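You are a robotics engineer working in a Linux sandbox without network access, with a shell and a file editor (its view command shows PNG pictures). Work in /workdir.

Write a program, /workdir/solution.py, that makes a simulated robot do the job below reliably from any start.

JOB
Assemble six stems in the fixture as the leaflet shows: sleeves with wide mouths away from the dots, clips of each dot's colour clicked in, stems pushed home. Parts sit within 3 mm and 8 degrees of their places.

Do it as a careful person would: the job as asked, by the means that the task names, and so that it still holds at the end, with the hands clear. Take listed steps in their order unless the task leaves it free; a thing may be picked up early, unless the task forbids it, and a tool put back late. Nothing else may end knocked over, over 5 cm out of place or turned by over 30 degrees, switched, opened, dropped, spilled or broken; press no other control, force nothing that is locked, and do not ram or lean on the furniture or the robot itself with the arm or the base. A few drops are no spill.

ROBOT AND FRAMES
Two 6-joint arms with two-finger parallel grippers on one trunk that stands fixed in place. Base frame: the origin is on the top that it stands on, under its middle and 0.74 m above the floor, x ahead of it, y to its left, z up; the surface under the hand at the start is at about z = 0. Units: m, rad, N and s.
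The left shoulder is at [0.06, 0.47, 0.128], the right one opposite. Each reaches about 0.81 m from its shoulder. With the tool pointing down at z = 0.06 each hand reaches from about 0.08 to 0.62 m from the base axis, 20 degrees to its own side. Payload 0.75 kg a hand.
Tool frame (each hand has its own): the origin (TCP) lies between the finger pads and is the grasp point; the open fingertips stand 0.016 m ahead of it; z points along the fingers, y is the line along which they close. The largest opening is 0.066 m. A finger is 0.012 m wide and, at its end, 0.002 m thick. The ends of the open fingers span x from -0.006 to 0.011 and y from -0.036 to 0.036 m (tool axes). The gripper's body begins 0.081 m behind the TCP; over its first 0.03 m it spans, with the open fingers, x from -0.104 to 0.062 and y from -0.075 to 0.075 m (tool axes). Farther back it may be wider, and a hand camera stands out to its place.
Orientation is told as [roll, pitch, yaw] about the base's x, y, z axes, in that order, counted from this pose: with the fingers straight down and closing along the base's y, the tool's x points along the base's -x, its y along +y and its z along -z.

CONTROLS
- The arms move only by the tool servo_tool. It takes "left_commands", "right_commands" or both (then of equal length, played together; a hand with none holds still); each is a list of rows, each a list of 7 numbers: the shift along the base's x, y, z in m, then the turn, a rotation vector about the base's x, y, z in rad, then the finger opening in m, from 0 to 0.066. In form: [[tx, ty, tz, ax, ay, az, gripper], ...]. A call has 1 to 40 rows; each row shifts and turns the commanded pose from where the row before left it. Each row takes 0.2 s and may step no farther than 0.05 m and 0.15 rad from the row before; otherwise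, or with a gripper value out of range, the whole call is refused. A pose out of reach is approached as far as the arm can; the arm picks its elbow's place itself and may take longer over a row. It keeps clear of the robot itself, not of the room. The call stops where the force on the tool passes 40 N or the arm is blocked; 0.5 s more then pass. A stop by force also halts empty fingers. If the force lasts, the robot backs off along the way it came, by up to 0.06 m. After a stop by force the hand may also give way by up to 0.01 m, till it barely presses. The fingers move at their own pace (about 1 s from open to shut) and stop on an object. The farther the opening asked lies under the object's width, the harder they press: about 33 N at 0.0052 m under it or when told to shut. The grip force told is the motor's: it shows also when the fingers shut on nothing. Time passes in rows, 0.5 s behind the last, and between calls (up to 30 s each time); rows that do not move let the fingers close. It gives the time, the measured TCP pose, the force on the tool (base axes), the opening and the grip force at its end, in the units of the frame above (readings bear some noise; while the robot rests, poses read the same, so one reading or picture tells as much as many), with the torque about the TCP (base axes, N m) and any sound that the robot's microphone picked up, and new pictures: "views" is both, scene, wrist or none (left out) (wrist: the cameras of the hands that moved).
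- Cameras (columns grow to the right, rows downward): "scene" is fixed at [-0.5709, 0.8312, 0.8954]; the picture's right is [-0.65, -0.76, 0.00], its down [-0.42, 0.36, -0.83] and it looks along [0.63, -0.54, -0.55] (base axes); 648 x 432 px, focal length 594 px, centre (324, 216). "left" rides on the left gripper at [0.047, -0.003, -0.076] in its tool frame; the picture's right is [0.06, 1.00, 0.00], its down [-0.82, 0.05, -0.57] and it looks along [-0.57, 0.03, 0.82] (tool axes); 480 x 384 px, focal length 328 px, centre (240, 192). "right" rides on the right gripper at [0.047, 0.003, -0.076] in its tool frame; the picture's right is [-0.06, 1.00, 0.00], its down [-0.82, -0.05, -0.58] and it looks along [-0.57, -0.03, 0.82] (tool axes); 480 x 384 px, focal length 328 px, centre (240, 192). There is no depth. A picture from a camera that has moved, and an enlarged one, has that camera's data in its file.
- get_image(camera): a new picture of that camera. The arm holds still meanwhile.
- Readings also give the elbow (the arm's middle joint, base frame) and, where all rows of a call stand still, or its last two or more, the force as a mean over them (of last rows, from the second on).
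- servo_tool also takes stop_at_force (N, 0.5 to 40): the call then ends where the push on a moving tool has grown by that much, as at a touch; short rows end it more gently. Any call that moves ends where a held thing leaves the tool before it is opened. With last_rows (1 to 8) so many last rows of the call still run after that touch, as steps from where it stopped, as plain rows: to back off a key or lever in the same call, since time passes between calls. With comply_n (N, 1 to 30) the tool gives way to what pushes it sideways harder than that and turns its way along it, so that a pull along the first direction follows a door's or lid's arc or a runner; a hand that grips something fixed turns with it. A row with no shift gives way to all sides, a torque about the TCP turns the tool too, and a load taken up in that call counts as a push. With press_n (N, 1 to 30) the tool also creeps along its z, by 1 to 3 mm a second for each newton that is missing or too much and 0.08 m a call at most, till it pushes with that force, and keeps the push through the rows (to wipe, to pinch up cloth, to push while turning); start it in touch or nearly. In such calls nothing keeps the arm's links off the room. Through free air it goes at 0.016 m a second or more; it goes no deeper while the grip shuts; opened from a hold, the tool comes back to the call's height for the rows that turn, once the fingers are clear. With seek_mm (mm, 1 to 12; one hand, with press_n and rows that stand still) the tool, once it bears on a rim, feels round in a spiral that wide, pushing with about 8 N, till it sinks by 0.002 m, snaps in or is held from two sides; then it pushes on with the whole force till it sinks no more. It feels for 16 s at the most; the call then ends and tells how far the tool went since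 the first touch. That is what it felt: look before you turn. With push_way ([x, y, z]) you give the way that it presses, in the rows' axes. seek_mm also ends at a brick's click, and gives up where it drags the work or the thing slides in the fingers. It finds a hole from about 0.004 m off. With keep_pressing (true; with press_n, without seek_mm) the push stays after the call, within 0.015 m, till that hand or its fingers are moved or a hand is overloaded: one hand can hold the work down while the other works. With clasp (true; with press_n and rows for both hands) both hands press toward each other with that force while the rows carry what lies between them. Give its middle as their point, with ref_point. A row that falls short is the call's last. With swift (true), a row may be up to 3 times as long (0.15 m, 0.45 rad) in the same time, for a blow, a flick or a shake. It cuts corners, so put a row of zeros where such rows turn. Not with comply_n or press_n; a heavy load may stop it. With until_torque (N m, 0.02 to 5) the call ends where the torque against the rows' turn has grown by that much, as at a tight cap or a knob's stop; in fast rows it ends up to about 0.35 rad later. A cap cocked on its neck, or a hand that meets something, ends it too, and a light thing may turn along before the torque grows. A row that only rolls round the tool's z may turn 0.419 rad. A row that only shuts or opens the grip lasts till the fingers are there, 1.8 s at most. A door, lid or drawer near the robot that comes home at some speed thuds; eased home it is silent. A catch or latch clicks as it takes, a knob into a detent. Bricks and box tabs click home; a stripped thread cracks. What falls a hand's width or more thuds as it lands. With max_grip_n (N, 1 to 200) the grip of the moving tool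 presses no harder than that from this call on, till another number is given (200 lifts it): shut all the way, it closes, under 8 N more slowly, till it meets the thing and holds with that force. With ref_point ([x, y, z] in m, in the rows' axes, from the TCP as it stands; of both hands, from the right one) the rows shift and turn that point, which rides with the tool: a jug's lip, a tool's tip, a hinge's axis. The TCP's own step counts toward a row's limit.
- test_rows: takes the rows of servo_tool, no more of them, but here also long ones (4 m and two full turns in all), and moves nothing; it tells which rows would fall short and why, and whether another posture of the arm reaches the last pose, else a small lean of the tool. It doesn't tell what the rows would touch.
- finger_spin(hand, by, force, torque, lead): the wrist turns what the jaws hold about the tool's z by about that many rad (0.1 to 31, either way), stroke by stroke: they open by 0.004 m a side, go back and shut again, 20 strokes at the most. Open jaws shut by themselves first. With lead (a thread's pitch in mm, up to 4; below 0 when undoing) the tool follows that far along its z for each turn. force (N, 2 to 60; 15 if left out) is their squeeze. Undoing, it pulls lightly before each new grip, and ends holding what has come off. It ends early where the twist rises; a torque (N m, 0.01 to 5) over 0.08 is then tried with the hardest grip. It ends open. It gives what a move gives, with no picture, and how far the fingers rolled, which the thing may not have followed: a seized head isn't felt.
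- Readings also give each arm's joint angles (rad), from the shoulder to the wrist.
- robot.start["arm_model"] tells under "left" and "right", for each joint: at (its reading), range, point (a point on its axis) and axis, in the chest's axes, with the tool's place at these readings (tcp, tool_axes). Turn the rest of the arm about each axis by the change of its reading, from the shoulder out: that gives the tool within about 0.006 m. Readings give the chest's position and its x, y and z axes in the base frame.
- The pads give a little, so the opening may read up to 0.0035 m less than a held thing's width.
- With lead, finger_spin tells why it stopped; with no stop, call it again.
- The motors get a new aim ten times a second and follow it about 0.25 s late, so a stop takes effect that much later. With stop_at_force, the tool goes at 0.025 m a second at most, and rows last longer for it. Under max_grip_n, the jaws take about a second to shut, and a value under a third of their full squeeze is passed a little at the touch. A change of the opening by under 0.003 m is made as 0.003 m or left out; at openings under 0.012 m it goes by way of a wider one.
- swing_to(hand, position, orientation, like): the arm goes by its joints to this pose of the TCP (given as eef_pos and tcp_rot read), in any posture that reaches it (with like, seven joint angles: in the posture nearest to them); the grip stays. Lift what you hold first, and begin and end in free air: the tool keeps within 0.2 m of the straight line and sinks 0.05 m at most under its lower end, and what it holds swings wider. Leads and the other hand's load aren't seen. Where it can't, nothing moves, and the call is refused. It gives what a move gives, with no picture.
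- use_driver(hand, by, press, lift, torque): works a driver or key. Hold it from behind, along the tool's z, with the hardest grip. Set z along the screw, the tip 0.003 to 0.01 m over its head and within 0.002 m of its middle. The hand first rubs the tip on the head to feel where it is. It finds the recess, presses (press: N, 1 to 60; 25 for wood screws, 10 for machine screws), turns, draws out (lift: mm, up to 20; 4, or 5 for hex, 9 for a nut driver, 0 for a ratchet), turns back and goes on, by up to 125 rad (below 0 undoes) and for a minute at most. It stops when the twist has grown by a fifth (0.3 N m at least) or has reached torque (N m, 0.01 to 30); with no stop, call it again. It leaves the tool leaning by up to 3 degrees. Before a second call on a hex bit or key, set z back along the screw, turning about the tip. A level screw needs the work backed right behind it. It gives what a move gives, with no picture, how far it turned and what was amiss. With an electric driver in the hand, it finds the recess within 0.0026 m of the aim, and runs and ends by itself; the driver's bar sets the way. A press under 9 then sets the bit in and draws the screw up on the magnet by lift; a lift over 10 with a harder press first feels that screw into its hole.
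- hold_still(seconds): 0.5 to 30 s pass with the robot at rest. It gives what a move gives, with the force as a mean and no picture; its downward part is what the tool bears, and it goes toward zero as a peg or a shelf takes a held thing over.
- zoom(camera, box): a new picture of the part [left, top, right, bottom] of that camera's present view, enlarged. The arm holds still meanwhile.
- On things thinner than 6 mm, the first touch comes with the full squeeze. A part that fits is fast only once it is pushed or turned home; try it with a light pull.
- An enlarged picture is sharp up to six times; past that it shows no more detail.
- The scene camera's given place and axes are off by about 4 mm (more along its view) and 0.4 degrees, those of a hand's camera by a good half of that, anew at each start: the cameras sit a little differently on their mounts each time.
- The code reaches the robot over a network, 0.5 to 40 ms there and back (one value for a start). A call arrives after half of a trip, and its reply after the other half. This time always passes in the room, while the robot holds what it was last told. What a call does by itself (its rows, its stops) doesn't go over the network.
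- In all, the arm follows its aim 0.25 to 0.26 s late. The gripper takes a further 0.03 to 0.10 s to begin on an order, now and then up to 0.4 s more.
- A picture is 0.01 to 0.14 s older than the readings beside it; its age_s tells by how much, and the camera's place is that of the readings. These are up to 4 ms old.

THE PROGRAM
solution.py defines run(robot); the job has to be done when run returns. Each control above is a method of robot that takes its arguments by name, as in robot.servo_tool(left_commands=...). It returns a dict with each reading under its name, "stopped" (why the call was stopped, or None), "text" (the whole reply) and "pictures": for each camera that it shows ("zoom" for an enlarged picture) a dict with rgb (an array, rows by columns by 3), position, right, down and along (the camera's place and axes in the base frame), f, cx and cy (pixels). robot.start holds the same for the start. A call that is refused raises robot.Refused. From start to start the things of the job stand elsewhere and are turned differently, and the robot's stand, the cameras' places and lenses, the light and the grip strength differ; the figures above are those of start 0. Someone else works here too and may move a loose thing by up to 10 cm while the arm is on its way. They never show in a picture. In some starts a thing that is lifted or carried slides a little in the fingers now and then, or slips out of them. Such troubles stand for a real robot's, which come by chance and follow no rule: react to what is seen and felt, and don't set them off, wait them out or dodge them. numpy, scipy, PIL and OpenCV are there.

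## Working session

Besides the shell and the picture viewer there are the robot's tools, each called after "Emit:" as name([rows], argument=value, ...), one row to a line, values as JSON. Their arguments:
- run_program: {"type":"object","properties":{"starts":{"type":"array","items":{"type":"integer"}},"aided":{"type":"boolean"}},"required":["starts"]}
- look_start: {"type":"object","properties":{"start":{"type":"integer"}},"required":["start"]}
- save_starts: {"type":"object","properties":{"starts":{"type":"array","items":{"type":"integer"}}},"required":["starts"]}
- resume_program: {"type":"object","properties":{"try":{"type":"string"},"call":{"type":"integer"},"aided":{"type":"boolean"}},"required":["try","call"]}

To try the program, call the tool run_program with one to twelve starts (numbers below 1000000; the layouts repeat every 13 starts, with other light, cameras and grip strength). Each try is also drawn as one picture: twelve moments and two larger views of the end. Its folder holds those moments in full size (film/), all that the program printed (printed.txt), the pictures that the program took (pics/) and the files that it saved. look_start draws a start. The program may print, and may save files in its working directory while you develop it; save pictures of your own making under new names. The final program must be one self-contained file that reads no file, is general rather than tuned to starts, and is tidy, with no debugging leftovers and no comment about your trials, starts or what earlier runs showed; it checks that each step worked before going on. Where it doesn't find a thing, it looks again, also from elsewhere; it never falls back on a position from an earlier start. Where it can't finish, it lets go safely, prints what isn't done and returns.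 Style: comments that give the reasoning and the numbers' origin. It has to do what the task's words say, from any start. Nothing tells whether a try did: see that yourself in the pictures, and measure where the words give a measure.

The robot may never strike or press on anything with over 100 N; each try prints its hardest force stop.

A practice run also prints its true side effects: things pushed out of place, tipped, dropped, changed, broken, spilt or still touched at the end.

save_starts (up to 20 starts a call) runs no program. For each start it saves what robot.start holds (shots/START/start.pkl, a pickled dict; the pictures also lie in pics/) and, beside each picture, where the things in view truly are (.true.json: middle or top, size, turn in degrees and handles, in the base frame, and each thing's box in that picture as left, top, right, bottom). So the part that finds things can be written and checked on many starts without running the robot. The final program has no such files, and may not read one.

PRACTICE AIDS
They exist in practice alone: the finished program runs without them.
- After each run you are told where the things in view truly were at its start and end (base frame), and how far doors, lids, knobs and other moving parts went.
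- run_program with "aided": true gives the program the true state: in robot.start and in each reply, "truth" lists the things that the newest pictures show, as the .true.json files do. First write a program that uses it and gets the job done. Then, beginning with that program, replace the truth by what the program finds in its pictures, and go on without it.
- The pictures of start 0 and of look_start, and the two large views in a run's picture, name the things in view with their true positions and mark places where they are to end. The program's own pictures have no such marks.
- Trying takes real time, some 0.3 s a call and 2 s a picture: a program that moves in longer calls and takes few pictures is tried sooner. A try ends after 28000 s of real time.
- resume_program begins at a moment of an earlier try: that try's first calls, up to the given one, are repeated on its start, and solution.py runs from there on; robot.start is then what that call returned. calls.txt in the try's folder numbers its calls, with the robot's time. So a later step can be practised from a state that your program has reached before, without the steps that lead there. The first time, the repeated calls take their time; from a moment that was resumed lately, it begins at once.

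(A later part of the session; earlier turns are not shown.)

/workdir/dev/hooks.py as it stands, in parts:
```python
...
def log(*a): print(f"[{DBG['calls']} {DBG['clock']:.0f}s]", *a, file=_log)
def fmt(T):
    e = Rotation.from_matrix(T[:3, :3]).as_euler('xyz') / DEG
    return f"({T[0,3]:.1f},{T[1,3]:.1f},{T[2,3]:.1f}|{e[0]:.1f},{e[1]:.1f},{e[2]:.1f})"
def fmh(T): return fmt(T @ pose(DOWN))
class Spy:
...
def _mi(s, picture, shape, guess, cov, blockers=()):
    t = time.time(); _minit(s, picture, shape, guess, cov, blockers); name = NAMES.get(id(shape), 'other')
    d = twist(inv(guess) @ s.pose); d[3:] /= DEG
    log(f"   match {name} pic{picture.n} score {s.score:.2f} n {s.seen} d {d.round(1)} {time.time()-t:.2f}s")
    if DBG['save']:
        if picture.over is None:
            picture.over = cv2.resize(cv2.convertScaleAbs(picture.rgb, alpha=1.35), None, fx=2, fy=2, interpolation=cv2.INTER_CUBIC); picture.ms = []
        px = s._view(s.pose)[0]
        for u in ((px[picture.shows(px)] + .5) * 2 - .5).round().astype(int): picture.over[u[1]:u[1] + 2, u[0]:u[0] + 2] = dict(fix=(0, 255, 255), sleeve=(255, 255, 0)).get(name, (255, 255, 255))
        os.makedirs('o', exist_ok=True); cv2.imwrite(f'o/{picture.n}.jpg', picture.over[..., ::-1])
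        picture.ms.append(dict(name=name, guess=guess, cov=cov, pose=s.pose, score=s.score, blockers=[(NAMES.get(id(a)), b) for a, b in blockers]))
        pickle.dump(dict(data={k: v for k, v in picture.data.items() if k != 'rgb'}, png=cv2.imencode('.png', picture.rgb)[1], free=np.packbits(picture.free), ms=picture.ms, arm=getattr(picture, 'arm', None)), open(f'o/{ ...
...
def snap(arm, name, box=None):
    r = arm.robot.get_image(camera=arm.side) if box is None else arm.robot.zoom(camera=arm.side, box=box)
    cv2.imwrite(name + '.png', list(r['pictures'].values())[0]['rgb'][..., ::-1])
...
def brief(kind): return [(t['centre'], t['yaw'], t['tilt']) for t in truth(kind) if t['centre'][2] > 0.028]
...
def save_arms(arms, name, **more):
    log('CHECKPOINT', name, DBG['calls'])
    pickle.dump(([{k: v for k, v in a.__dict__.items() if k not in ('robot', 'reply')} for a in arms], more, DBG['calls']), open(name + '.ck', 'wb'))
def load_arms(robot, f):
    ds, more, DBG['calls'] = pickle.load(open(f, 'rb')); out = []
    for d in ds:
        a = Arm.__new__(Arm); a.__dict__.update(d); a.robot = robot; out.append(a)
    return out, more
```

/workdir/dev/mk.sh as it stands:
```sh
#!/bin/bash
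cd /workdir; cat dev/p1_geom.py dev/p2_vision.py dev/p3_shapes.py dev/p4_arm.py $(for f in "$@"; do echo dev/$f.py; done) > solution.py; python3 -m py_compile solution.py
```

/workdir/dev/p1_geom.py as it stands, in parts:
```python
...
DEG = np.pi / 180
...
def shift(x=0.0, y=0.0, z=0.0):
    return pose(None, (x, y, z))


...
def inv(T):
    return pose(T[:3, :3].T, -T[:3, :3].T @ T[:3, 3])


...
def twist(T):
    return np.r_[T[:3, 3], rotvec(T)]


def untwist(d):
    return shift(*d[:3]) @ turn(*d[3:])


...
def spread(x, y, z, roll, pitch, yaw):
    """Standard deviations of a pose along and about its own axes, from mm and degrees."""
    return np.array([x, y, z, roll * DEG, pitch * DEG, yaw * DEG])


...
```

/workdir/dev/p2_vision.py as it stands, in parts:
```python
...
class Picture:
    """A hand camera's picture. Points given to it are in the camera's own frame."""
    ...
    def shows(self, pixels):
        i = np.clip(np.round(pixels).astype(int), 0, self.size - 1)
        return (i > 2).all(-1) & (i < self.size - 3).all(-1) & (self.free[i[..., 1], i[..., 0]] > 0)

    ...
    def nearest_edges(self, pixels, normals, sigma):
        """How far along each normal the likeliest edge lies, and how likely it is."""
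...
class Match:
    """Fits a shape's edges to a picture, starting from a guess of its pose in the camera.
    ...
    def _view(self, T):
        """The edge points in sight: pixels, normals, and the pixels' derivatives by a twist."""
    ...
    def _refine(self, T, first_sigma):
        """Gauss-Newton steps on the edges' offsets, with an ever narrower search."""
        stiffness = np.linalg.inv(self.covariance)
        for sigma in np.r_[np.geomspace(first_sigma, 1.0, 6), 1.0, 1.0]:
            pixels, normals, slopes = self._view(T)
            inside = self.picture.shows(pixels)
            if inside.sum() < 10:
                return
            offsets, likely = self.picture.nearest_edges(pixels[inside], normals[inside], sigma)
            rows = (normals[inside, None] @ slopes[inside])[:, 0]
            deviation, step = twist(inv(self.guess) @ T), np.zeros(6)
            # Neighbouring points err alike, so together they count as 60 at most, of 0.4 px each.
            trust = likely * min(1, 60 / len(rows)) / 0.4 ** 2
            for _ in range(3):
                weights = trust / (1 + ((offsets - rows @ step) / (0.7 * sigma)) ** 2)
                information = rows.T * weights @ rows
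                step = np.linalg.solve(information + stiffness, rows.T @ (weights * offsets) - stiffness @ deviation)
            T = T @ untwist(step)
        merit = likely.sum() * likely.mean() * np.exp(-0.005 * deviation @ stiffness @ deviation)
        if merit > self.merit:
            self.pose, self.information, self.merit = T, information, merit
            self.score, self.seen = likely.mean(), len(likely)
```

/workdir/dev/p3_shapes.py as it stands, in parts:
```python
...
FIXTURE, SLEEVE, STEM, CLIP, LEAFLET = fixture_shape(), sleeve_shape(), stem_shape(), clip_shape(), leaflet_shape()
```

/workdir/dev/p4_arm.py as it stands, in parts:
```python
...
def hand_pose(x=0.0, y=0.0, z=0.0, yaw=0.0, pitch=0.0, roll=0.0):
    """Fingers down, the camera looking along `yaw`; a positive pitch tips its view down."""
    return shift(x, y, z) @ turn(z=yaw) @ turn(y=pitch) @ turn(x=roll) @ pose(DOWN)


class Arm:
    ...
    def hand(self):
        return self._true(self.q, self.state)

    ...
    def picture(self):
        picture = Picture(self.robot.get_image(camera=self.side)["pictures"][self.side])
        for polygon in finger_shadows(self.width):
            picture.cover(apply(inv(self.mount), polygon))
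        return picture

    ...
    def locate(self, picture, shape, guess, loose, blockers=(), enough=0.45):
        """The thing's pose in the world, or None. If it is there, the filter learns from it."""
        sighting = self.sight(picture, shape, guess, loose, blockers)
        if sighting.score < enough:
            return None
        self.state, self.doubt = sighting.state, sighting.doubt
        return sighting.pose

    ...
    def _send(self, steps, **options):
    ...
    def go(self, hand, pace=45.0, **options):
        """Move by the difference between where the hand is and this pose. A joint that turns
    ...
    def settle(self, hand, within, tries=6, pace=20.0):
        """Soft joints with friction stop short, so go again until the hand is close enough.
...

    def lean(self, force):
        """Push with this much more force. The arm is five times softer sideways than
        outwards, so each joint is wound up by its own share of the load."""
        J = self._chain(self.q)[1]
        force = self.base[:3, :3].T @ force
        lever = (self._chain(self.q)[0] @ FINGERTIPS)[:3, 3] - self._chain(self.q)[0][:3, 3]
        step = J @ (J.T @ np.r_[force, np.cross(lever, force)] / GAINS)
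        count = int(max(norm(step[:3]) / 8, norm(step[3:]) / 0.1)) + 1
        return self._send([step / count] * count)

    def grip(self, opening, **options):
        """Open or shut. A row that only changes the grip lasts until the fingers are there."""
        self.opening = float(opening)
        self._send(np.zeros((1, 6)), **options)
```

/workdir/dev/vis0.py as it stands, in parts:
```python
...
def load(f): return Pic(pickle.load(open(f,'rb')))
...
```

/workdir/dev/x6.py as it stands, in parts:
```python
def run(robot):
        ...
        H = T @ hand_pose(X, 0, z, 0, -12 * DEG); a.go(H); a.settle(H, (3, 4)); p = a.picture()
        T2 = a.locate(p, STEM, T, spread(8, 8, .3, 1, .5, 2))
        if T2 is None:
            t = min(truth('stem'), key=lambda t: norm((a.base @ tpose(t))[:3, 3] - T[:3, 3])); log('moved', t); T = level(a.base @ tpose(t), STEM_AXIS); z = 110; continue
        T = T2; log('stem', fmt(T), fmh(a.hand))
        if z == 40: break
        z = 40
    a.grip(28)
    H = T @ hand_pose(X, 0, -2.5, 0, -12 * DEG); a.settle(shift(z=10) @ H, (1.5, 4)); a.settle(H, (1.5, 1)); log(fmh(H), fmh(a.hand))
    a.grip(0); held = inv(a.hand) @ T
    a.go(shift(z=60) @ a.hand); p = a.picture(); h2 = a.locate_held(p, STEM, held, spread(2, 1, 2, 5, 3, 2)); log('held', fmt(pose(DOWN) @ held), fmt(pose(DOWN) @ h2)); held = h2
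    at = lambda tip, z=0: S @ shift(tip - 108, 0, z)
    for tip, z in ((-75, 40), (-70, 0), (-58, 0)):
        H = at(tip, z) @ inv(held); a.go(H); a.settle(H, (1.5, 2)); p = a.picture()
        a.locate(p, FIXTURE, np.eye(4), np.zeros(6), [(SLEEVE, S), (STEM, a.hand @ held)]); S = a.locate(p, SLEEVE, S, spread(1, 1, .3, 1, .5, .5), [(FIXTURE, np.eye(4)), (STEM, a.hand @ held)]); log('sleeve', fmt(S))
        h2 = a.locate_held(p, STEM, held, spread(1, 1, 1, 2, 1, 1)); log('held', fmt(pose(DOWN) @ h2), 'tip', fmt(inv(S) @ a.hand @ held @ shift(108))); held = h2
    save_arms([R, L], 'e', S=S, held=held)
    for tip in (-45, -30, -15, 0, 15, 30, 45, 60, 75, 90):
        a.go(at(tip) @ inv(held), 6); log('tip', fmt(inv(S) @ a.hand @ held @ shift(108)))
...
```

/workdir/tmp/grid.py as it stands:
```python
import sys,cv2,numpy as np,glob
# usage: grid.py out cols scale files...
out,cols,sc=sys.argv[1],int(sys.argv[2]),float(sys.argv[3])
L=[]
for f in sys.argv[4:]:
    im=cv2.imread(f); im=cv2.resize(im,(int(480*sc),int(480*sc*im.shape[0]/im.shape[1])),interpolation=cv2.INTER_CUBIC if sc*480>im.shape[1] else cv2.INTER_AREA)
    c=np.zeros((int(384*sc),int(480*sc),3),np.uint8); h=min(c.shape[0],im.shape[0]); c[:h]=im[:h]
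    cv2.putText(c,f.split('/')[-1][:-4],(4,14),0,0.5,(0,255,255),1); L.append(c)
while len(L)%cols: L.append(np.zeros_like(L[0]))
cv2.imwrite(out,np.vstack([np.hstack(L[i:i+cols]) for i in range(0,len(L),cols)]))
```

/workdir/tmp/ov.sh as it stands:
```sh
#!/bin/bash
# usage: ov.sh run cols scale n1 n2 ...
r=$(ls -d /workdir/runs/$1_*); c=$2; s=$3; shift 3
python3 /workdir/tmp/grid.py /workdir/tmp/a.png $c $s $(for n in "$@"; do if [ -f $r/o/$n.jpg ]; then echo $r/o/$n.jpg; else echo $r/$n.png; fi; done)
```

View /workdir/tmp/a.png

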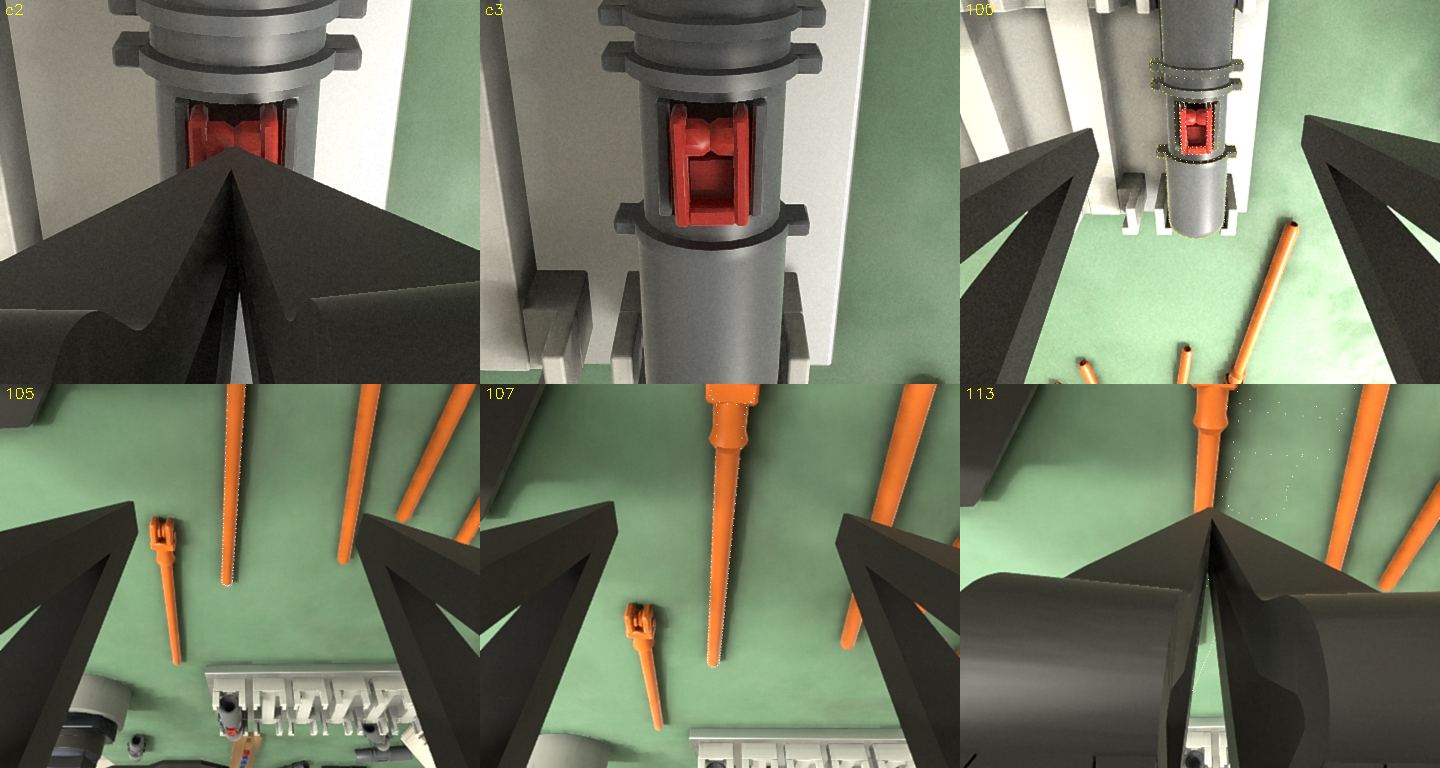

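```bash
cd /workdir && python3 - <<'E'
s=open('dev/p2_vision.py').read()
old=s[s.index("        stiffness = np.linalg.inv(self.covariance)"):s.index("        if merit > self.merit:")]
new='''        # A seventh unknown is how many pixels fatter shade and blur make the thing look,
        # lest that be taken for its being nearer.
        stiffness, fat = block_diag(np.linalg.inv(self.covariance), 1 / 0.5 ** 2), 0.0
        for sigma in np.r_[np.geomspace(first_sigma, 1.0, 6), 1.0, 1.0]:
            pixels, normals, slopes = self._view(T)
            inside = self.picture.shows(pixels)
            if inside.sum() < 10:
                return
            pixels, normals = pixels[inside], normals[inside]
            outward = np.sign(((pixels - pixels.mean(0)) * normals).sum(1))
            offsets, likely = self.picture.nearest_edges(pixels + fat * outward[:, None] * normals, normals, sigma)
            rows = np.c_[(normals[:, None] @ slopes[inside])[:, 0], outward]
            deviation, step = np.r_[twist(inv(self.guess) @ T), fat], np.zeros(7)
            # Neighbouring points err alike, so together they count as 40 at most, of 0.4 px each.
            trust = likely * min(1, 40 / len(rows)) / 0.4 ** 2
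            for _ in range(3):
                weights = trust / (1 + ((offsets - rows @ step) / (0.7 * sigma)) ** 2)
                normal = rows.T * weights @ rows
                step = np.linalg.solve(normal + stiffness, rows.T @ (weights * offsets) - stiffness @ deviation)
            T, fat = T @ untwist(step[:6]), fat + step[6]
        information = normal[:6, :6] - np.outer(normal[6, :6], normal[6, :6]) / (normal[6, 6] + stiffness[6, 6])
        merit = likely.sum() * likely.mean() * np.exp(-0.005 * deviation @ stiffness @ deviation)
'''
s=s.replace(old,new).replace("self.score, self.seen = likely.mean(), len(likely)","self.score, self.seen, self.fat = likely.mean(), len(likely), fat")
open('dev/p2_vision.py','w').write(s)
s=open('dev/hooks.py').read()
s=s.replace("d {d.round(1)} {time","d {d.round(1)} fat {getattr(s,'fat',0):.2f} {time")
open('dev/hooks.py','w').write(s)
s=open('dev/p4_arm.py').read()
s=s.replace("""    def lean(self""","""    def feel(self, way, distance, step=3.0):
        \"\"\"Advance in steps until the hand lags 2.5 mm behind them, and take the lag back.
        The force readings are too full of friction to tell a light touch. True if it touched.\"\"\"
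        start, ordered = self.hand[:3, 3], 0.0
        while ordered < distance:
            self._send([np.r_[self.base[:3, :3].T @ way * step, 0, 0, 0]])
            ordered += step
            lag = ordered - (self.hand[:3, 3] - start) @ way
            if lag > 2.5:
                self._send([np.r_[self.base[:3, :3].T @ way * -lag, 0, 0, 0]])
                return True
        return False

    def lean(self""")
open('dev/p4_arm.py','w').write(s)
s=open('dev/x6.py').read()
s=s.replace("a.settle(shift(z=10) @ H, (1.5, 4)); a.settle(H, (1.5, 1)); log(fmh(H), fmh(a.hand))","a.settle(shift(z=10) @ H, (1.5, 4)); save_arms([R, L], 'd', S=S, T=T); a.go(shift(z=5) @ H); log(a.feel(np.array([0, 0, -1.]), 25), fmh(H), fmh(a.hand))")
s=s.replace("a.grip(0); held = inv(a.hand) @ T\n    a.go(shift(z=60)","a.grip(0); held = inv(a.hand) @ shift(z=a.hand[2, 3] - 1) @ T\n    a.go(shift(z=60)")
open('dev/x6.py','w').write(s)
E
cat > dev/rematch.py <<'E'
from raw import *
np.set_printoptions(precision=1)
SH=dict(fix=FIXTURE,sleeve=SLEEVE,stem=STEM,clip=CLIP,leaf=LEAFLET)
def loadpic(run,n):
    d=pickle.load(open(glob.glob(f'/workdir/runs/{run}_*')[0]+f'/o/{n}.pkl','rb'))
    P=Picture(dict(d['data'],rgb=cv2.imdecode(d['png'],1))); P.free=np.unpackbits(d['free']).reshape(P.free.shape); return P,d
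if __name__=='__main__':
  for a in sys.argv[1:]:
    P,d=loadpic(*a.split(':'))
    for m in d['ms']:
        if m['name'] not in SH: continue
        M=Match(P,SH[m['name']],m['guess'],m['cov'],[(SH[a],b) for a,b in m['blockers']])
        f=lambda T:twist(inv(m['guess'])@T)/[1,1,1,DEG,DEG,DEG]
        print(a,m['name'],f"{m['score']:.2f} {M.score:.2f}",f(m['pose']),f(M.pose),round(M.fat,2),np.sqrt(np.diag(np.linalg.inv(M.information+np.linalg.inv(m['cov']))))/[1,1,1,DEG,DEG,DEG])
E
python3 dev/rematch.py 013:22 013:24 013:31 013:54 013:56 013:60 013:64 013:87 013:98 016:86 016:100 016:105 016:107; dev/mk.sh hooks x6
```

```text
013:22 sleeve 0.73 0.72 [-2.3 -4.9 -1.2  0.3 -0.2  0.5] [-2.3 -4.9 -0.9  0.2 -0.1  0.5] -0.02 [0.2 0.1 0.8 0.4 0.3 0.2]
013:24 sleeve 0.73 0.72 [ 0.8  0.2 -0.8  0.3 -0.3  0.1] [ 0.7  0.2 -0.9  0.3 -0.3  0.1] 0.03 [0.2 0.1 0.5 0.4 0.2 0.1]
013:31 sleeve 0.73 0.73 [ 0.6 -1.5  0.7 -0.1 -0.3 -0.5] [ 0.5 -1.5  0.6 -0.1 -0.3 -0.5] 0.05 [0.2 0.  0.3 0.4 0.2 0.1]
013:54 clip 0.76 0.76 [-0.9 -5.3 -0.3  0.3 -0.1 -2.2] [-0.9 -5.3 -0.2  0.2 -0.1 -2.2] 0.0 [0.3 0.1 1.1 0.5 0.5 0.4]
013:56 clip 0.77 0.79 [-0.1  0.2 -2.3  0.4 -0.3  0.9] [ 0.6  0.1 -0.5  0.1 -0.2  1.5] -0.48 [0.4 0.1 0.9 0.4 0.5 0.3]
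013:60 clip 0.71 0.70 [-0.4  0.3 -0.9 -0.2 -0.1  1.3] [ 0.   0.2  0.  -0.2 -0.   1.2] -0.27 [0.4 0.1 0.7 0.4 0.5 0.3]
013:64 clip 0.66 0.67 [-0.2  0.  -0.   1.2 -2.6 -2.4] [-0.2 -0.   0.1  0.7 -2.5 -2.1] -0.07 [0.3 0.1 0.6 0.9 0.8 0.5]
013:87 clip 0.72 0.71 [ 0.1 -0.   1.2 -1.3  0.9 -2.9] [-0.4  0.1  0.4 -0.8 -0.1 -3.4] 0.33 [0.3 0.1 0.6 0.8 1.  0.4]
013:98 sleeve 0.77 0.77 [ 0.4 -0.7  0.4  0.3 -0.1 -0.4] [ 0.2 -0.7  0.1  0.2 -0.1 -0.4] 0.17 [0.2 0.  0.3 0.4 0.2 0.1]
013:98 clip 0.77 0.77 [-0.2 -0.2  0.8 -1.2  0.3  0.4] [-0.2 -0.2  0.8 -1.1  0.3  0.4] -0.02 [0.6 0.1 1.1 0.6 1.3 0.3]
016:86 sleeve 0.76 0.76 [ 0.9 -0.6  0.3  0.6 -0.  -0.3] [ 0.8 -0.6  0.   0.6 -0.  -0.3] 0.18 [0.2 0.  0.3 0.4 0.2 0.1]
016:86 clip 0.78 0.78 [ 0.5 -0.   1.4 -0.2  1.2  3.8] [ 0.1 -0.   0.7 -0.3  1.3  3.8] 0.16 [0.5 0.1 1.1 0.6 1.4 0.3]
016:100 sleeve 0.75 0.75 [-0.2 -0.1 -0.   0.4  0.   0. ] [-0.2 -0.1 -0.1  0.5  0.   0. ] 0.06 [0.2 0.1 0.4 0.5 0.2 0.1]
016:100 clip 0.80 0.81 [ 1.7  0.5  2.9  2.4 -1.4  0.9] [ 0.7  0.5  0.6  1.6 -1.2  0.7] 0.41 [0.6 0.1 1.2 0.7 1.5 0.3]
016:105 stem 0.85 0.93 [-14.3  -5.7   8.2  -0.   -0.3   0.1] [-5.1 -5.7  0.4 -0.   0.2  0. ] 0.77 [2.2 0.1 1.6 1.  0.5 0.1]
016:107 stem 0.76 0.77 [-2.8 -0.9  2.3  0.1  1.8 -0. ] [-1.  -0.8 -0.9  0.   0.9 -0.1] 0.46 [0.6 0.  0.9 1.1 0.3 0. ]
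```

Emit:
resume_program(try="013_start7", call=80, aided=true)

```text
start 7: the program crashed; ended at 164 s after 98 calls; force stops 0; side effects: none; picture: runs/017_start7/film.png
truly, at the start (base frame, m): large grey sleeve middle [0.34, -0.191, 0.013], turned -87.0 degrees; thick orange stem middle [0.214, 0.333, 0.006], turned -96.0 degrees; large grey sleeve middle [0.303, -0.414, 0.013], turned 54.0 degrees; thick orange stem middle [0.147, 0.191, 0.006], turned -97.0 degrees; large grey sleeve middle [0.426, -0.428, 0.013], turned 1.0 degrees; thick orange stem middle [0.291, 0.358, 0.006], turned -86.0 degrees; large grey sleeve middle [-0.004, -0.236, 0.013], turned 74.0 degrees; thick orange stem middle [0.34, 0.399, 0.006], turned -94.0 degrees; large grey sleeve middle [0.432, -0.166, 0.013], turned -64.0 degrees; thick orange stem middle [0.385, 0.297, 0.006], turned -89.0 degrees; large grey sleeve middle [0.473, -0.281, 0.013], turned -168.0 degrees; thick orange stem middle [0.489, 0.413, 0.006], turned -91.0 degrees; red clip middle [0.211, -0.205, 0.02], turned -96.0 degrees; blue clip middle [0.203, -0.281, 0.02], turned -96.0 degrees; green clip middle [0.194, -0.357, 0.02], turned -96.0 degrees; blue clip middle [0.198, -0.319, 0.02], turned -96.0 degrees
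truly, at the end (base frame, m): large grey sleeve middle [0.193, -0.009, 0.046], turned -88.0 degrees; thick orange stem middle [0.194, -0.004, 0.043], turned -88.0 degrees; large grey sleeve middle [0.303, -0.414, 0.013], turned 54.0 degrees; thick orange stem middle [0.147, 0.191, 0.006], turned -97.0 degrees; large grey sleeve middle [0.426, -0.428, 0.013], turned 1.0 degrees; large grey sleeve middle [-0.004, -0.236, 0.013], turned 74.0 degrees; thick orange stem middle [0.34, 0.399, 0.006], turned -94.0 degrees; large grey sleeve middle [0.432, -0.166, 0.013], turned -64.0 degrees; thick orange stem middle [0.385, 0.297, 0.006], turned -89.0 degrees; large grey sleeve middle [0.473, -0.281, 0.013], turned -168.0 degrees; thick orange stem middle [0.489, 0.413, 0.006], turned -91.0 degrees; red clip middle [0.194, -0.011, 0.059], turned -86.0 degrees; blue clip middle [0.203, -0.281, 0.02], turned -96.0 degrees; green clip middle [0.194, -0.357, 0.02], turned -96.0 degrees; blue clip middle [0.198, -0.319, 0.02], turned -96.0 degrees; green clip middle [0.19, -0.394, 0.02], turned -96.0 degrees
Traceback (most recent call last):
  File "solution.py", line 891, in run
    T = a.locate(p, STEM, at(142.8), spread(3, 2, 2, 10, 2, 2), [(FIXTURE, np.eye(4)), (SLEEVE, S)]); log('stem', fmt(inv(S) @ T), brief('stem'), brief('sleeve'))
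                                                                                                                      ~~~~~~~^~~
ValueError: matmul: Input operand 1 does not have enough dimensions (has 0, gufunc core with signature (n?,k),(k,m?)->(n?,m?) requires 1)
```

```bash
cd /workdir && sed -n '/stem pic/,$p' runs/017_start7/log.txt | cut -c1-250; ls runs/017_start7/o/*.jpg | xargs -n1 basename | sed 's/.jpg//' | sort -n | tr '\n' ' '
```

```text
[105 110s]    match stem pic105 score 0.93 n 96 d [-4.5 -5.9  0.5 -0.   0.2 -0. ] fat 0.79 0.07s
[105 110s] stem (-101.1,333.9,5.5|-0.0,0.2,-96.0) (-90.5,379.3,116.1|0.0,-12.2,-95.7)
[106 112s]   l 3 [ -2.9   5.6 -75.2] g66  -> [220.1 384.3  62.9] F [1.1, -1.0, 3.9] w65.9 
[107 112s]    match stem pic107 score 0.82 n 118 d [ 0.3 -0.2 -0.1  0.   0.9  0.1] fat 0.87 0.08s
[107 112s] stem (-101.2,333.4,5.5|0.0,0.9,-96.0) (-96.2,385.2,42.7|-0.7,-11.8,-96.1)
[108 113s]   l 1 [0. 0. 0.] g28  -> [219.4 384.4  60.9] F [-0.9, -1.0, 1.5] w27.9 
[109 114s]   l 3 [  0.4  -2.7 -27.4] g28  -> [222.3 382.4  34.4] F [1.5, 0.7, 3.6] w27.9 
[110 115s]   l 1 [-2.   0.6 -0.1] g28  -> [218.3 382.4  32.7] F [-1.5, 2.4, 1.6] w27.9 
[111 116s]   l 1 [ 2.2  0.5 -0.2] g28  -> [220.4 381.8  32.6] F [3.0, 0.4, 2.2] w27.9 
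[111 116s] CHECKPOINT d 111
[112 117s]   l 2 [-1.6  2.3 -5.7] g28  -> [219.2 383.1  27.7] F [0.1, -0.8, 1.6] w27.9 
[113 118s]   l 1 [ 0.  0. -3.] g28  -> [220.  383.9  25.3] F [1.1, -0.8, 2.7] w27.9 
[114 118s]   l 1 [ 0.  0. -3.] g28  -> [220.1 383.7  22.7] F [1.0, 0.6, 3.7] w27.9 
[115 119s]   l 1 [ 0.  0. -3.] g28  -> [219.8 383.8  19.7] F [0.6, 0.4, 3.3] w27.9 
[116 120s]   l 1 [ 0.  0. -3.] g28  -> [220.  383.7  19.2] F [0.3, 2.2, 10.7] w28.1 
[117 120s]   l 1 [0.  0.  3.6] g28  -> [219.  383.7  19.3] F [3.1, -1.6, -1.4] w28.1 
[117 120s] True (-96.0,383.2,3.8|0.0,-11.1,-96.0) (-97.9,383.5,-0.2|-0.4,-11.0,-95.9)
[118 122s]   l 1 [0. 0. 0.] g0  -> [218.5 383.7  19.4] F [2.5, -2.4, 0.8] w8.0 
[119 123s]   l 3 [ 0.2 -2.1 62.9] g0  -> [214.3 382.1  75.6] F [-1.2, -0.1, -3.9] w8.0 
[120 123s]    match stem pic120 score 0.57 n 127 d [ 3.4 -2.   1.1  1.9  0.8  0.9] fat -0.47 0.16s
[120 123s] held (50.0,2.6,-5.2|0.5,12.0,0.3) (53.6,0.7,-4.8|2.6,12.7,1.3)
[121 124s]   l 5 [ -23.9 -145.3   10.9] g0  -> [192.8 242.7  89.3] F [-2.2, 5.3, -0.4] w8.0 
[122 125s]   l 2 [-0.6 -6.   7.6] g0  -> [192.6 237.   92.8] F [1.8, 1.1, -3.5] w8.0 
[123 126s]   l 2 [-1.8  2.1 -9.4] g0  -> [192.9 234.8  89.9] F [0.3, 2.7, 1.3] w8.0 
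[124 127s]   l 2 [0.4 3.3 6.9] g0  -> [191.7 237.4  93.6] F [1.9, -2.1, -2.5] w8.0 
[125 128s]   l 2 [-0.3  0.4 -9.2] g0  -> [192.3 236.6  89.9] F [0.6, -1.8, 3.7] w8.0 
[126 128s]    match fix pic126 score 0.81 n 157 d [ 0.  -0.5  0.5 -0.1 -0.   0. ] fat 0.10 0.18s
[126 128s]    match sleeve pic126 score 0.68 n 184 d [-0.4  0.4 -0.4 -0.4  0.4  0.2] fat 0.19 0.04s
[126 128s] sleeve (-119.9,-0.2,40.7|0.7,-0.5,-89.8)
[126 128s]    match stem pic126 score 0.73 n 131 d [ 0.9 -0.6 -0.7 -0.6  0.3 -0.8] fat -0.21 0.06s
[126 128s] held (54.3,0.1,-5.7|1.8,13.0,0.4) tip (-74.1,0.1,39.3|0.5,-0.4,-0.2)
[127 129s]   l 2 [ -1.   -4.3 -38.1] g0  -> [194.7 233.5  53.5] F [1.3, -0.4, 2.8] w8.0 
[128 129s]    match fix pic128 score 0.68 n 112 d [ 0.2  0.1  0.4 -0.1 -0.   0. ] fat 0.02 0.14s
[128 129s]    match sleeve pic128 score 0.71 n 139 d [-0.4 -0.1 -0.  -0.7  0.5 -0.1] fat 0.15 0.06s
[128 129s] sleeve (-119.9,0.1,40.7|0.1,-0.1,-89.9)
[128 129s]    match stem pic128 score 0.79 n 130 d [-0.  -0.1  1.  -0.8 -0.7 -0. ] fat -0.23 0.07s
[128 129s] held (54.5,-0.0,-4.7|1.0,12.4,0.4) tip (-69.5,1.8,0.8|0.4,-0.3,0.2)
[129 131s]   l 2 [  0.8 -13.5   1.6] g0  -> [191.5 223.8  49.5] F [-1.7, 5.1, -0.7] w8.0 
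[130 132s]   l 2 [ 2.7 -3.  10.1] g0  -> [193.7 221.1  54.9] F [0.2, -0.3, -4.8] w8.0 
[131 132s]    match fix pic131 score 0.72 n 106 d [-0.6 -0.3  0.3 -0.   0.  -0. ] fat 0.18 0.13s
[131 132s]    match sleeve pic131 score 0.71 n 152 d [-0.4 -0.1  0.1  0.1  0.2 -0.2] fat 0.13 0.06s
[131 132s] sleeve (-120.0,0.2,40.7|0.2,0.2,-90.0)
[131 132s]    match stem pic131 score 0.77 n 131 d [ 0.1 -0.  -0.  -0.1 -0.1 -0.1] fat -0.21 0.07s
[131 132s] held (54.5,-0.1,-4.8|0.8,12.3,0.3) tip (-56.8,-0.6,1.8|0.2,-0.4,-0.3)
[131 132s] CHECKPOINT e 131
[132 133s]   l 3 [ -2.5 -10.8  -7.5] g0  -> [192.6 210.9  51.4] F [-1.7, 5.9, -0.5] w8.0 
[132 133s] tip (-46.4,-1.6,-3.5|-0.2,0.3,-0.2)
[133 133s] [([0.194, 0.158, 0.038], -90.0, 1)] [([0.195, 0.001, 0.043], -90.0, 0)]
[134 134s]   l 4 [  0.6 -15.9   2.7] g0  -> [193.2 193.9  53.3] F [-2.5, 5.9, -0.8] w8.0 
[134 134s] tip (-29.2,-0.5,-1.2|-0.2,0.1,-0.0)
[135 134s] [([0.195, 0.141, 0.04], -90.0, 1)] [([0.195, 0.001, 0.043], -90.0, 0)]
[136 136s]   l 3 [  0.4 -14.    0.9] g0  -> [194.1 180.9  54.4] F [-2.4, 5.8, 0.2] w8.0 
[136 136s] tip (-16.1,0.5,-0.4|-0.1,0.2,-0.0)
[137 136s] [([0.196, 0.128, 0.041], -90.0, 1)] [([0.195, 0.001, 0.043], -90.0, 0)]
[138 137s]   l 4 [ -0.2 -16.2  -0.2] g0  -> [193.5 165.1  54.4] F [-1.6, 5.3, -0.9] w8.0 
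[138 137s] tip (0.0,0.3,0.7|0.1,-0.2,0.1)
[139 137s] [([0.195, 0.111, 0.042], -90.0, 1)] [([0.195, 0.001, 0.043], -90.0, 0)]
[140 138s]   l 4 [ -0.  -14.6  -0.3] g0  -> [193.5 150.7  54.1] F [-2.3, 5.6, -0.3] w8.0 
[140 138s] tip (14.6,0.7,0.6|0.3,-0.2,0.3)
[141 138s] [([0.195, 0.097, 0.041], -90.0, 1)] [([0.195, 0.001, 0.043], -90.0, 0)]
[142 139s]   l 3 [  0.3 -15.4   0.1] g0  -> [194.1 135.2  54.1] F [-2.3, 5.4, -1.7] w8.0 
[142 139s] tip (30.0,0.2,-0.9|-0.2,0.3,-0.0)
[143 139s] [([0.195, 0.081, 0.041], -90.0, 1)] [([0.195, 0.001, 0.043], -90.0, 0)]
[144 140s]   l 3 [ -0.3 -14.8   0.1] g0  -> [194.  120.2  53.2] F [-2.3, 5.9, 0.8] w8.0 
[144 140s] tip (45.2,0.1,-1.7|-0.2,0.2,-0.0)
[145 140s] [([0.195, 0.066, 0.04], -90.0, 1)] [([0.195, 0.001, 0.043], -90.0, 0)]
[146 142s]   l 3 [ -0.1 -14.6   1. ] g0  -> [193.6 106.8  53.9] F [-2.0, 6.6, -0.2] w8.0 
[146 142s] tip (58.8,-1.1,-0.2|0.3,-0.0,-0.3)
[147 142s] [([0.195, 0.053, 0.041], -90.0, 1)] [([0.195, 0.001, 0.043], -90.0, 0)]
[148 143s]   l 3 [  0.3 -16.2   0.3] g0  -> [193.5  89.8  53.5] F [-1.5, 7.3, -0.3] w8.0 
[148 143s] tip (75.9,-0.4,-0.6|-0.1,-0.1,0.0)
[149 143s] [([0.195, 0.035, 0.04], -90.0, 1)] [([0.195, 0.001, 0.043], -90.0, 0)]
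[150 144s]   l 3 [  0.5 -14.    0.8] g0  -> [194.7  75.6  54.9] F [-1.2, 6.8, -0.8] w8.0 
[150 144s] tip (90.2,1.0,0.6|-0.0,0.0,0.1)
[151 144s] [([0.196, 0.021, 0.042], -90.0, 1)] [([0.195, 0.001, 0.043], -90.0, 0)]
[151 144s]    match stem pic151 score 0.48 n 132 d [ 0.1  0.1 -0.  -2.2  0.1  0.1] fat 0.30 0.08s
[151 144s] held (54.6,0.0,-4.8|-1.3,12.4,0.4)
[152 145s]   l 1 [0. 0. 0.] g28  -> [194.2  75.   55.2] F [-2.7, 7.5, -0.7] w27.9 
[153 146s]   l 2 [ 1.3 -3.  26.1] g28  -> [194.7  71.7  71.3] F [0.2, 1.1, -4.8] w27.9 
[154 147s]   l 4 [-1.5 74.4 12.4] g28  -> [193.8 139.4  93.2] F [2.3, -7.1, -0.5] w27.9 
[155 147s]    match stem pic155 score 0.69 n 132 d [-3.4 -0.   0.  -0.8  1.2  0. ] fat 0.30 0.21s
[155 147s] stem (-21.0,0.8,0.6|-0.8,1.2,0.1) [([0.196, 0.021, 0.04], -90.0, 0)] [([0.195, 0.001, 0.043], -90.0, 0)]
[155 147s] CHECKPOINT f 155
[156 148s]   l 3 [ -2.2 -17.5 -23.3] g28  -> [193.5 129.5  70.5] F [-2.7, 5.8, -0.9] w27.9 
[157 149s]   l 2 [ 0.6 -6.1 14.2] g28  -> [194.4 123.8  76.6] F [1.7, 0.9, -4.1] w27.9 
[158 150s]   l 1 [-0.9  0.8 -0.1] g28  -> [193.7 123.1  78. ] F [1.2, 0.4, -4.6] w27.9 
[159 151s]   l 1 [-0.3  1.6 -0.3] g28  -> [193.1 125.3  78.2] F [0.3, 1.6, -4.1] w27.9 
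[160 152s]   l 2 [ -0.9   1.9 -27.9] g28  -> [193.6 121.6  61.3] F [1.3, -0.8, 2.5] w27.9 
[161 153s]   l 2 [ 2.2  4.3 -2.4] g28  -> [193.4 124.9  57.9] F [2.1, -2.2, 1.7] w27.9 
[162 154s]   l 1 [0. 0. 0.] g0  -> [193.7 125.4  57.5] F [1.0, -1.2, 2.1] w16.4 
[164 155s]   l 4 [ -1.8 -20.3  -2.7] g0  -> [193.2 112.6  51.9] F [-1.6, 8.3, 1.8] w16.4 
[164 155s] tip (100.2,0.7,-5.2|-0.0,0.7,0.2)
[165 155s] [([0.195, 0.008, 0.044], -90.0, 5)] [([0.195, 0.002, 0.045], -90.0, 3)]
[166 156s]   l 1 [-0.7 -6.   2.9] g0  -> [191.6 106.6  53. ] F [-1.5, 7.4, 0.2] w16.4 
[166 156s] tip 4 (106.4,-1.1,-0.5|0.2,-0.3,0.2)
[167 157s]   l 1 [-0.7 -5.9  3. ] g0  -> [191.4 100.7  55.3] F [-1.0, 5.6, -0.6] w16.4 
[167 157s] tip 8 (112.5,-1.8,6.4|0.4,-1.6,0.1)
[168 157s]   l 1 [-0.8 -5.8  3.1] g0  -> [190.4  95.9  56.9] F [-0.7, 5.0, -0.6] w16.4 
[168 157s] tip 12 (117.4,-3.7,12.3|0.7,-2.8,-0.1)
[169 158s]   l 1 [-0.8 -5.8  3.1] g0  -> [189.5  88.3  60.3] F [-0.6, 2.0, -0.3] w16.4 
[169 158s] tip 16 (125.0,-4.4,21.8|0.8,-4.4,-0.0)
[170 159s]   l 1 [-0.8 -5.7  3.2] g0  -> [187.9  84.8  61.7] F [-0.8, 3.2, -1.8] w16.4 
[170 159s] tip 20 (128.5,-7.9,25.5|1.2,-5.1,-0.5)
[171 160s]   l 1 [-0.8 -5.6  3.3] g0  -> [187.4  82.3  63.4] F [-2.6, 9.2, -0.6] w16.4 
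[171 160s] tip 24 (130.9,-8.8,28.7|1.2,-5.5,-0.6)
[172 160s]   l 1 [-0.9 -5.6  3.3] g0  -> [187.5  82.1  63.5] F [-1.2, 16.5, -0.3] w16.4 
[172 160s] tip 28 (131.1,-8.2,28.8|1.3,-5.5,-0.5)
[173 160s] [([0.187, -0.023, 0.067], -91.0, 12)] [([0.186, -0.017, 0.063], -91.0, 12)]
[174 162s]   l 6 [  6.1  39.2 -23. ] g0  -> [190.5 101.1  55.2] F [-0.2, -1.7, 1.9] w16.4 
[174 162s] tip (112.0,-3.5,3.2|0.3,-0.7,-0.2)
[175 163s]   l 1 [0. 0. 0.] g26  -> [190.5 102.1  54.5] F [-0.1, 0.3, 0.8] w26.5 
[176 164s]   l 2 [ 1.   0.8 40.9] g26  -> [189.1 106.9  83.8] F [0.0, 0.4, -4.3] w26.5 
[178 164s]    match stem pic178 score 0.39 n 112 d [  4.9   0.2   4.9 -29.4  -0.5   2.1] fat 0.36 0.29s
86 100 105 107 120 126 128 131 151 155 178 
```

```bash
cd /workdir && tmp/ov.sh 017 4 0.8 120 126 131 151 155 s0 s1 s2
```

```text
(no output)
```

View /workdir/tmp/a.png

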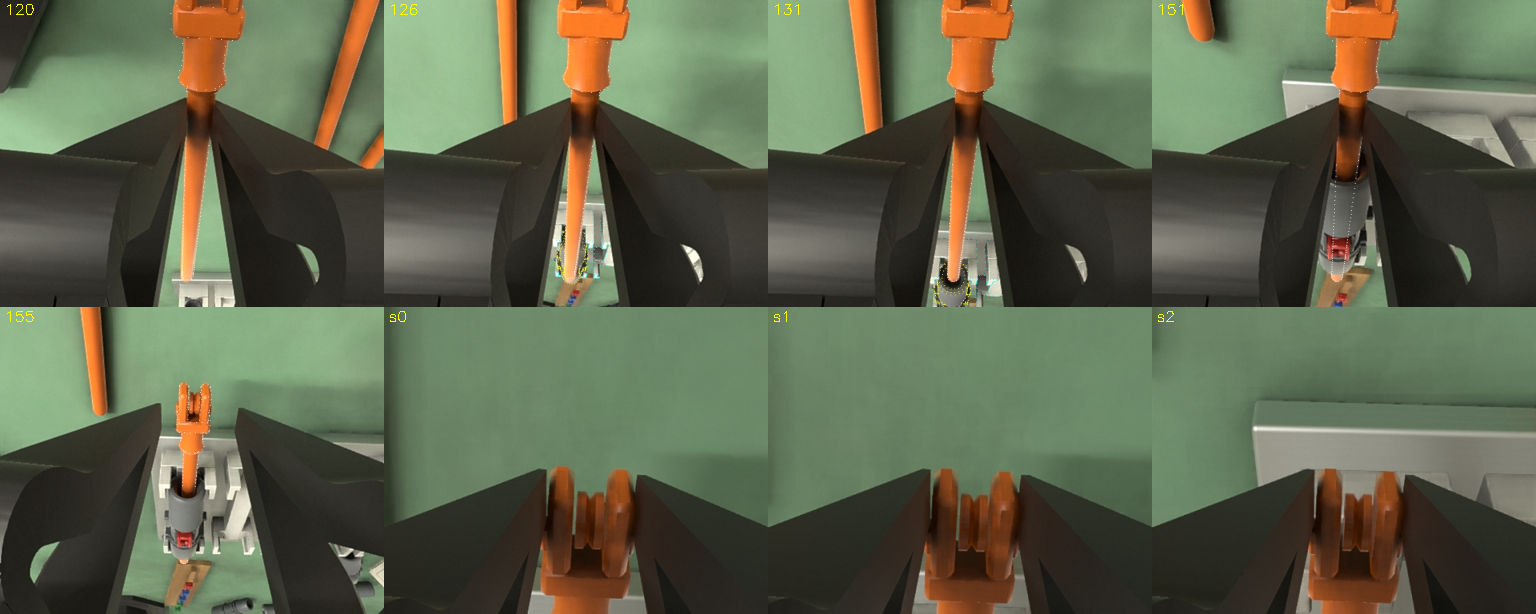

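```bash
cd /workdir && cat > dev/x7.py <<'E'
def run(robot):
    robot = Spy(robot); (R, L), m = load_arms(robot, '/workdir/runs/017_start7/f.ck'); a = L; S = m['S']
    at = lambda x: S @ hand_pose(x, 0, -7, 0, -20 * DEG)
    a.grip(6); a.go(shift(z=15) @ at(-150)); a.settle(at(-145), (1.5, 2)); snap(a, 's0')
    for x in (-130, -120, -110, -100, -95, -90, -87, -84, -81, -78):
        a.go(at(x), 6); log('hand', x, fmh(inv(S) @ a.hand)); snap(a, f's{-x}'); log(brief('stem'), brief('sleeve'))
        if (inv(S) @ a.hand)[0, 3] < x - 2.5: break
    n = 0
    for f in range(8):
        a.lean(np.array([0, -4., -.4])); n += 4; log('hand', n, fmh(inv(S) @ a.hand)); heard = a.reply.get('heard'); snap(a, 's1'); log(brief('stem'), brief('sleeve'))
        if heard: break
    a.lean(np.array([0, n, n / 10])); log('hand', fmh(inv(S) @ a.hand))
    a.go(at(-100)); a.go(shift(0, 0, 25) @ at(-100)); a.grip(66); snap(a, 's3', [120, 60, 360, 252]); p = a.picture()
    T = a.locate(p, STEM, S @ shift(34.8, 0, -1), spread(3, 1, .5, 10, .3, 1), [(FIXTURE, np.eye(4)), (SLEEVE, S)]); log('stem', fmt(inv(S) @ T), brief('stem'), brief('sleeve'))
E
dev/mk.sh hooks x7
```

```text
(no output)
```

Emit:
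resume_program(try="017_start7", call=75, aided=true)

```text
start 7: the program crashed; ended at 104 s after 28 calls; force stops 3, the hardest at 52 N; side effects: sb sleeve0 is still touched; sb clip0 is still touched; picture: runs/018_start7/film.png
truly, at the start (base frame, m): large grey sleeve middle [0.34, -0.191, 0.013], turned -87.0 degrees; thick orange stem middle [0.214, 0.333, 0.006], turned -96.0 degrees; large grey sleeve middle [0.303, -0.414, 0.013], turned 54.0 degrees; thick orange stem middle [0.147, 0.191, 0.006], turned -97.0 degrees; large grey sleeve middle [0.426, -0.428, 0.013], turned 1.0 degrees; thick orange stem middle [0.291, 0.358, 0.006], turned -86.0 degrees; large grey sleeve middle [-0.004, -0.236, 0.013], turned 74.0 degrees; thick orange stem middle [0.34, 0.399, 0.006], turned -94.0 degrees; large grey sleeve middle [0.432, -0.166, 0.013], turned -64.0 degrees; thick orange stem middle [0.385, 0.297, 0.006], turned -89.0 degrees; large grey sleeve middle [0.473, -0.281, 0.013], turned -168.0 degrees; thick orange stem middle [0.489, 0.413, 0.006], turned -91.0 degrees; red clip middle [0.211, -0.205, 0.02], turned -96.0 degrees; blue clip middle [0.203, -0.281, 0.02], turned -96.0 degrees; green clip middle [0.194, -0.357, 0.02], turned -96.0 degrees; blue clip middle [0.198, -0.319, 0.02], turned -96.0 degrees
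truly, at the end (base frame, m): large grey sleeve middle [0.195, 0.002, 0.043], turned -90.0 degrees; thick orange stem middle [0.214, 0.333, 0.006], turned -96.0 degrees; large grey sleeve middle [0.303, -0.414, 0.013], turned 54.0 degrees; thick orange stem middle [0.147, 0.191, 0.006], turned -97.0 degrees; large grey sleeve middle [0.426, -0.428, 0.013], turned 1.0 degrees; large grey sleeve middle [-0.004, -0.236, 0.013], turned 74.0 degrees; thick orange stem middle [0.34, 0.399, 0.006], turned -94.0 degrees; large grey sleeve middle [0.432, -0.166, 0.013], turned -64.0 degrees; thick orange stem middle [0.385, 0.297, 0.006], turned -89.0 degrees; large grey sleeve middle [0.473, -0.281, 0.013], turned -168.0 degrees; thick orange stem middle [0.489, 0.413, 0.006], turned -91.0 degrees; red clip middle [0.196, -0.018, 0.059], turned -89.0 degrees; blue clip middle [0.203, -0.281, 0.02], turned -96.0 degrees; green clip middle [0.194, -0.357, 0.02], turned -96.0 degrees; blue clip middle [0.198, -0.319, 0.02], turned -96.0 degrees; green clip middle [0.19, -0.394, 0.02], turned -96.0 degrees
Traceback (most recent call last):
  File "solution.py", line 848, in run
    T = a.locate(p, STEM, S @ shift(34.8, 0, -1), spread(3, 1, .5, 10, .3, 1), [(FIXTURE, np.eye(4)), (SLEEVE, S)]); log('stem', fmt(inv(S) @ T), brief('stem'), brief('sleeve'))
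                                                                                                                                     ~~~~~~~^~~
ValueError: matmul: Input operand 1 does not have enough dimensions (has 0, gufunc core with signature (n?,k),(k,m?)->(n?,m?) requires 1)
```

```bash
cd /workdir && head -3 runs/017_start7/calls.txt; tail -3 runs/017_start7/calls.txt; cat runs/018_start7/log.txt | cut -c1-250
```

```text
1 0.0 s get_image
2 0.1 s get_image
3 3.5 s servo_tool
176 163.9 s servo_tool
177 164.0 s zoom
178 164.0 s get_image
[156 86s]   l 1 [0. 0. 0.] g6  -> [317.9 328.6 234.8] F [2.6, 0.8, 0.4] w6.3 
[157 89s]   l 16 [-126.6 -174.2 -175.8] g6  -> [206.2 158.8  73.4] F [0.5, 18.7, 16.3] w6.3 
[158 90s]   l 3 [-11.   -8.2 -19.1] g6  -> [211.2 155.2  69.8] F [1.6, -2.7, 0.5] w6.3 {'stopped': 'stopped in row 3 (left hand): the force on the tool passed its limit at 52 N (the readings are from after the stop) (hand on the other arm); the comma
[160 93s]   l 6 [-14.7 -22.2 -12.9] g6  -> [215.9 142.7  73.4] F [-0.3, -1.8, 1.0] w6.3 {'stopped': 'stopped in row 6 (left hand): the force on the tool passed its limit at 40 N (the readings are from after the stop) (hand on the other arm); the comm
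[160 93s] hand -130 (-136.4,21.4,11.9|1.5,-22.6,2.5)
[161 93s] [] [([0.196, 0.001, 0.043], -90.0, 1)]
[162 93s]   l 1 [-0.6 -4.6  2.6] g6  -> [216.4 142.3  73.7] F [-0.8, 3.7, -1.0] w6.3 {'stops so far': '2, the hardest at 52 N', 'text': ['stops so far: 2, the hardest at 52 N']}
[162 93s] hand 4 (-135.9,22.0,12.3|1.5,-22.8,2.6)
[163 93s] [] [([0.196, 0.001, 0.043], -90.0, 1)]
[164 94s]   l 1 [-0.6 -4.6  2.6] g6  -> [215.1 138.3  75.2] F [-1.7, 3.9, 0.0] w6.3 {'stops so far': '2, the hardest at 52 N', 'text': ['stops so far: 2, the hardest at 52 N']}
[164 94s] hand 8 (-131.6,20.5,13.8|1.5,-23.6,2.5)
[165 94s] [] [([0.196, 0.001, 0.043], -90.0, 1)]
[166 95s]   l 1 [-0.6 -4.5  2.6] g6  -> [215.  134.6  77.1] F [-2.0, 4.6, -0.6] w6.3 {'stops so far': '2, the hardest at 52 N', 'text': ['stops so far: 2, the hardest at 52 N']}
[166 95s] hand 12 (-127.6,20.5,15.7|2.0,-24.4,2.1)
[167 95s] [] [([0.196, 0.001, 0.043], -90.0, 1)]
[168 96s]   l 1 [-0.7 -4.5  2.6] g6  -> [213.4 129.6  79.2] F [-1.0, 4.5, -2.4] w6.3 {'stops so far': '2, the hardest at 52 N', 'text': ['stops so far: 2, the hardest at 52 N']}
[168 96s] hand 16 (-122.3,18.9,17.9|2.4,-25.3,2.0)
[169 96s] [] [([0.196, 0.001, 0.043], -90.0, 1)]
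[170 96s]   l 1 [-0.7 -4.4  2.6] g6  -> [213.2 125.2  82.4] F [-1.8, 5.1, -0.8] w6.3 {'stops so far': '2, the hardest at 52 N', 'text': ['stops so far: 2, the hardest at 52 N']}
[170 96s] hand 20 (-117.6,18.6,21.1|2.7,-26.0,1.7)
[171 96s] [] [([0.196, 0.001, 0.043], -90.0, 1)]
[172 97s]   l 1 [-0.8 -4.4  2.6] g6  -> [212.  120.3  84.5] F [-2.7, 4.3, 0.4] w6.3 {'stops so far': '2, the hardest at 52 N', 'text': ['stops so far: 2, the hardest at 52 N']}
[172 97s] hand 24 (-112.3,17.4,23.3|3.1,-27.1,1.5)
[173 97s] [] [([0.196, 0.001, 0.043], -90.0, 1)]
[174 98s]   l 1 [-0.8 -4.3  2.7] g6  -> [211.3 115.8  88.2] F [-1.1, 4.8, -1.3] w6.3 {'stops so far': '2, the hardest at 52 N', 'text': ['stops so far: 2, the hardest at 52 N']}
[174 98s] hand 28 (-107.5,16.7,27.1|3.3,-27.8,1.4)
[175 98s] [] [([0.196, 0.001, 0.043], -90.0, 1)]
[176 98s]   l 1 [-0.9 -4.2  2.7] g6  -> [210.6 111.8  90.8] F [-1.5, 4.5, -0.8] w6.3 {'stops so far': '2, the hardest at 52 N', 'text': ['stops so far: 2, the hardest at 52 N']}
[176 98s] hand 32 (-103.2,16.0,29.7|3.8,-28.6,1.0)
[177 98s] [] [([0.196, 0.001, 0.043], -90.0, 1)]
[178 100s]   l 6 [  7.4  33.4 -21.5] g6  -> [216.5 137.   77.1] F [-0.2, -1.0, 2.5] w6.3 {'stops so far': '2, the hardest at 52 N', 'text': ['stops so far: 2, the hardest at 52 N']}
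[178 100s] hand (-130.4,22.1,15.7|1.9,-23.5,2.1)
[179 101s]   l 2 [-22.7 -34.9 -20.7] g6  -> [221.1 129.6  76.8] F [0.2, -1.3, 1.3] w6.3 {'stopped': 'stopped in row 2 (left hand): the force on the tool passed its limit at 40 N (the readings are from after the stop) (hand on the other arm); the comm
[180 102s]   l 1 [-26.8 -23.9   2.7] g6  -> [200.8 108.7  83.6] F [-0.9, 8.1, 4.9] w6.3 {'stops so far': '3, the hardest at 52 N', 'text': ['stops so far: 3, the hardest at 52 N']}
[181 104s]   l 1 [0. 0. 0.] g66  -> [200.7 108.4  83.8] F [-0.2, -0.1, 0.7] w65.7 {'stops so far': '3, the hardest at 52 N', 'text': ['stops so far: 3, the hardest at 52 N']}
[183 104s]    match stem pic183 score 0.38 n 98 d [7.6 4.7 1.  2.1 0.1 0.6] fat 0.28 0.16s
```

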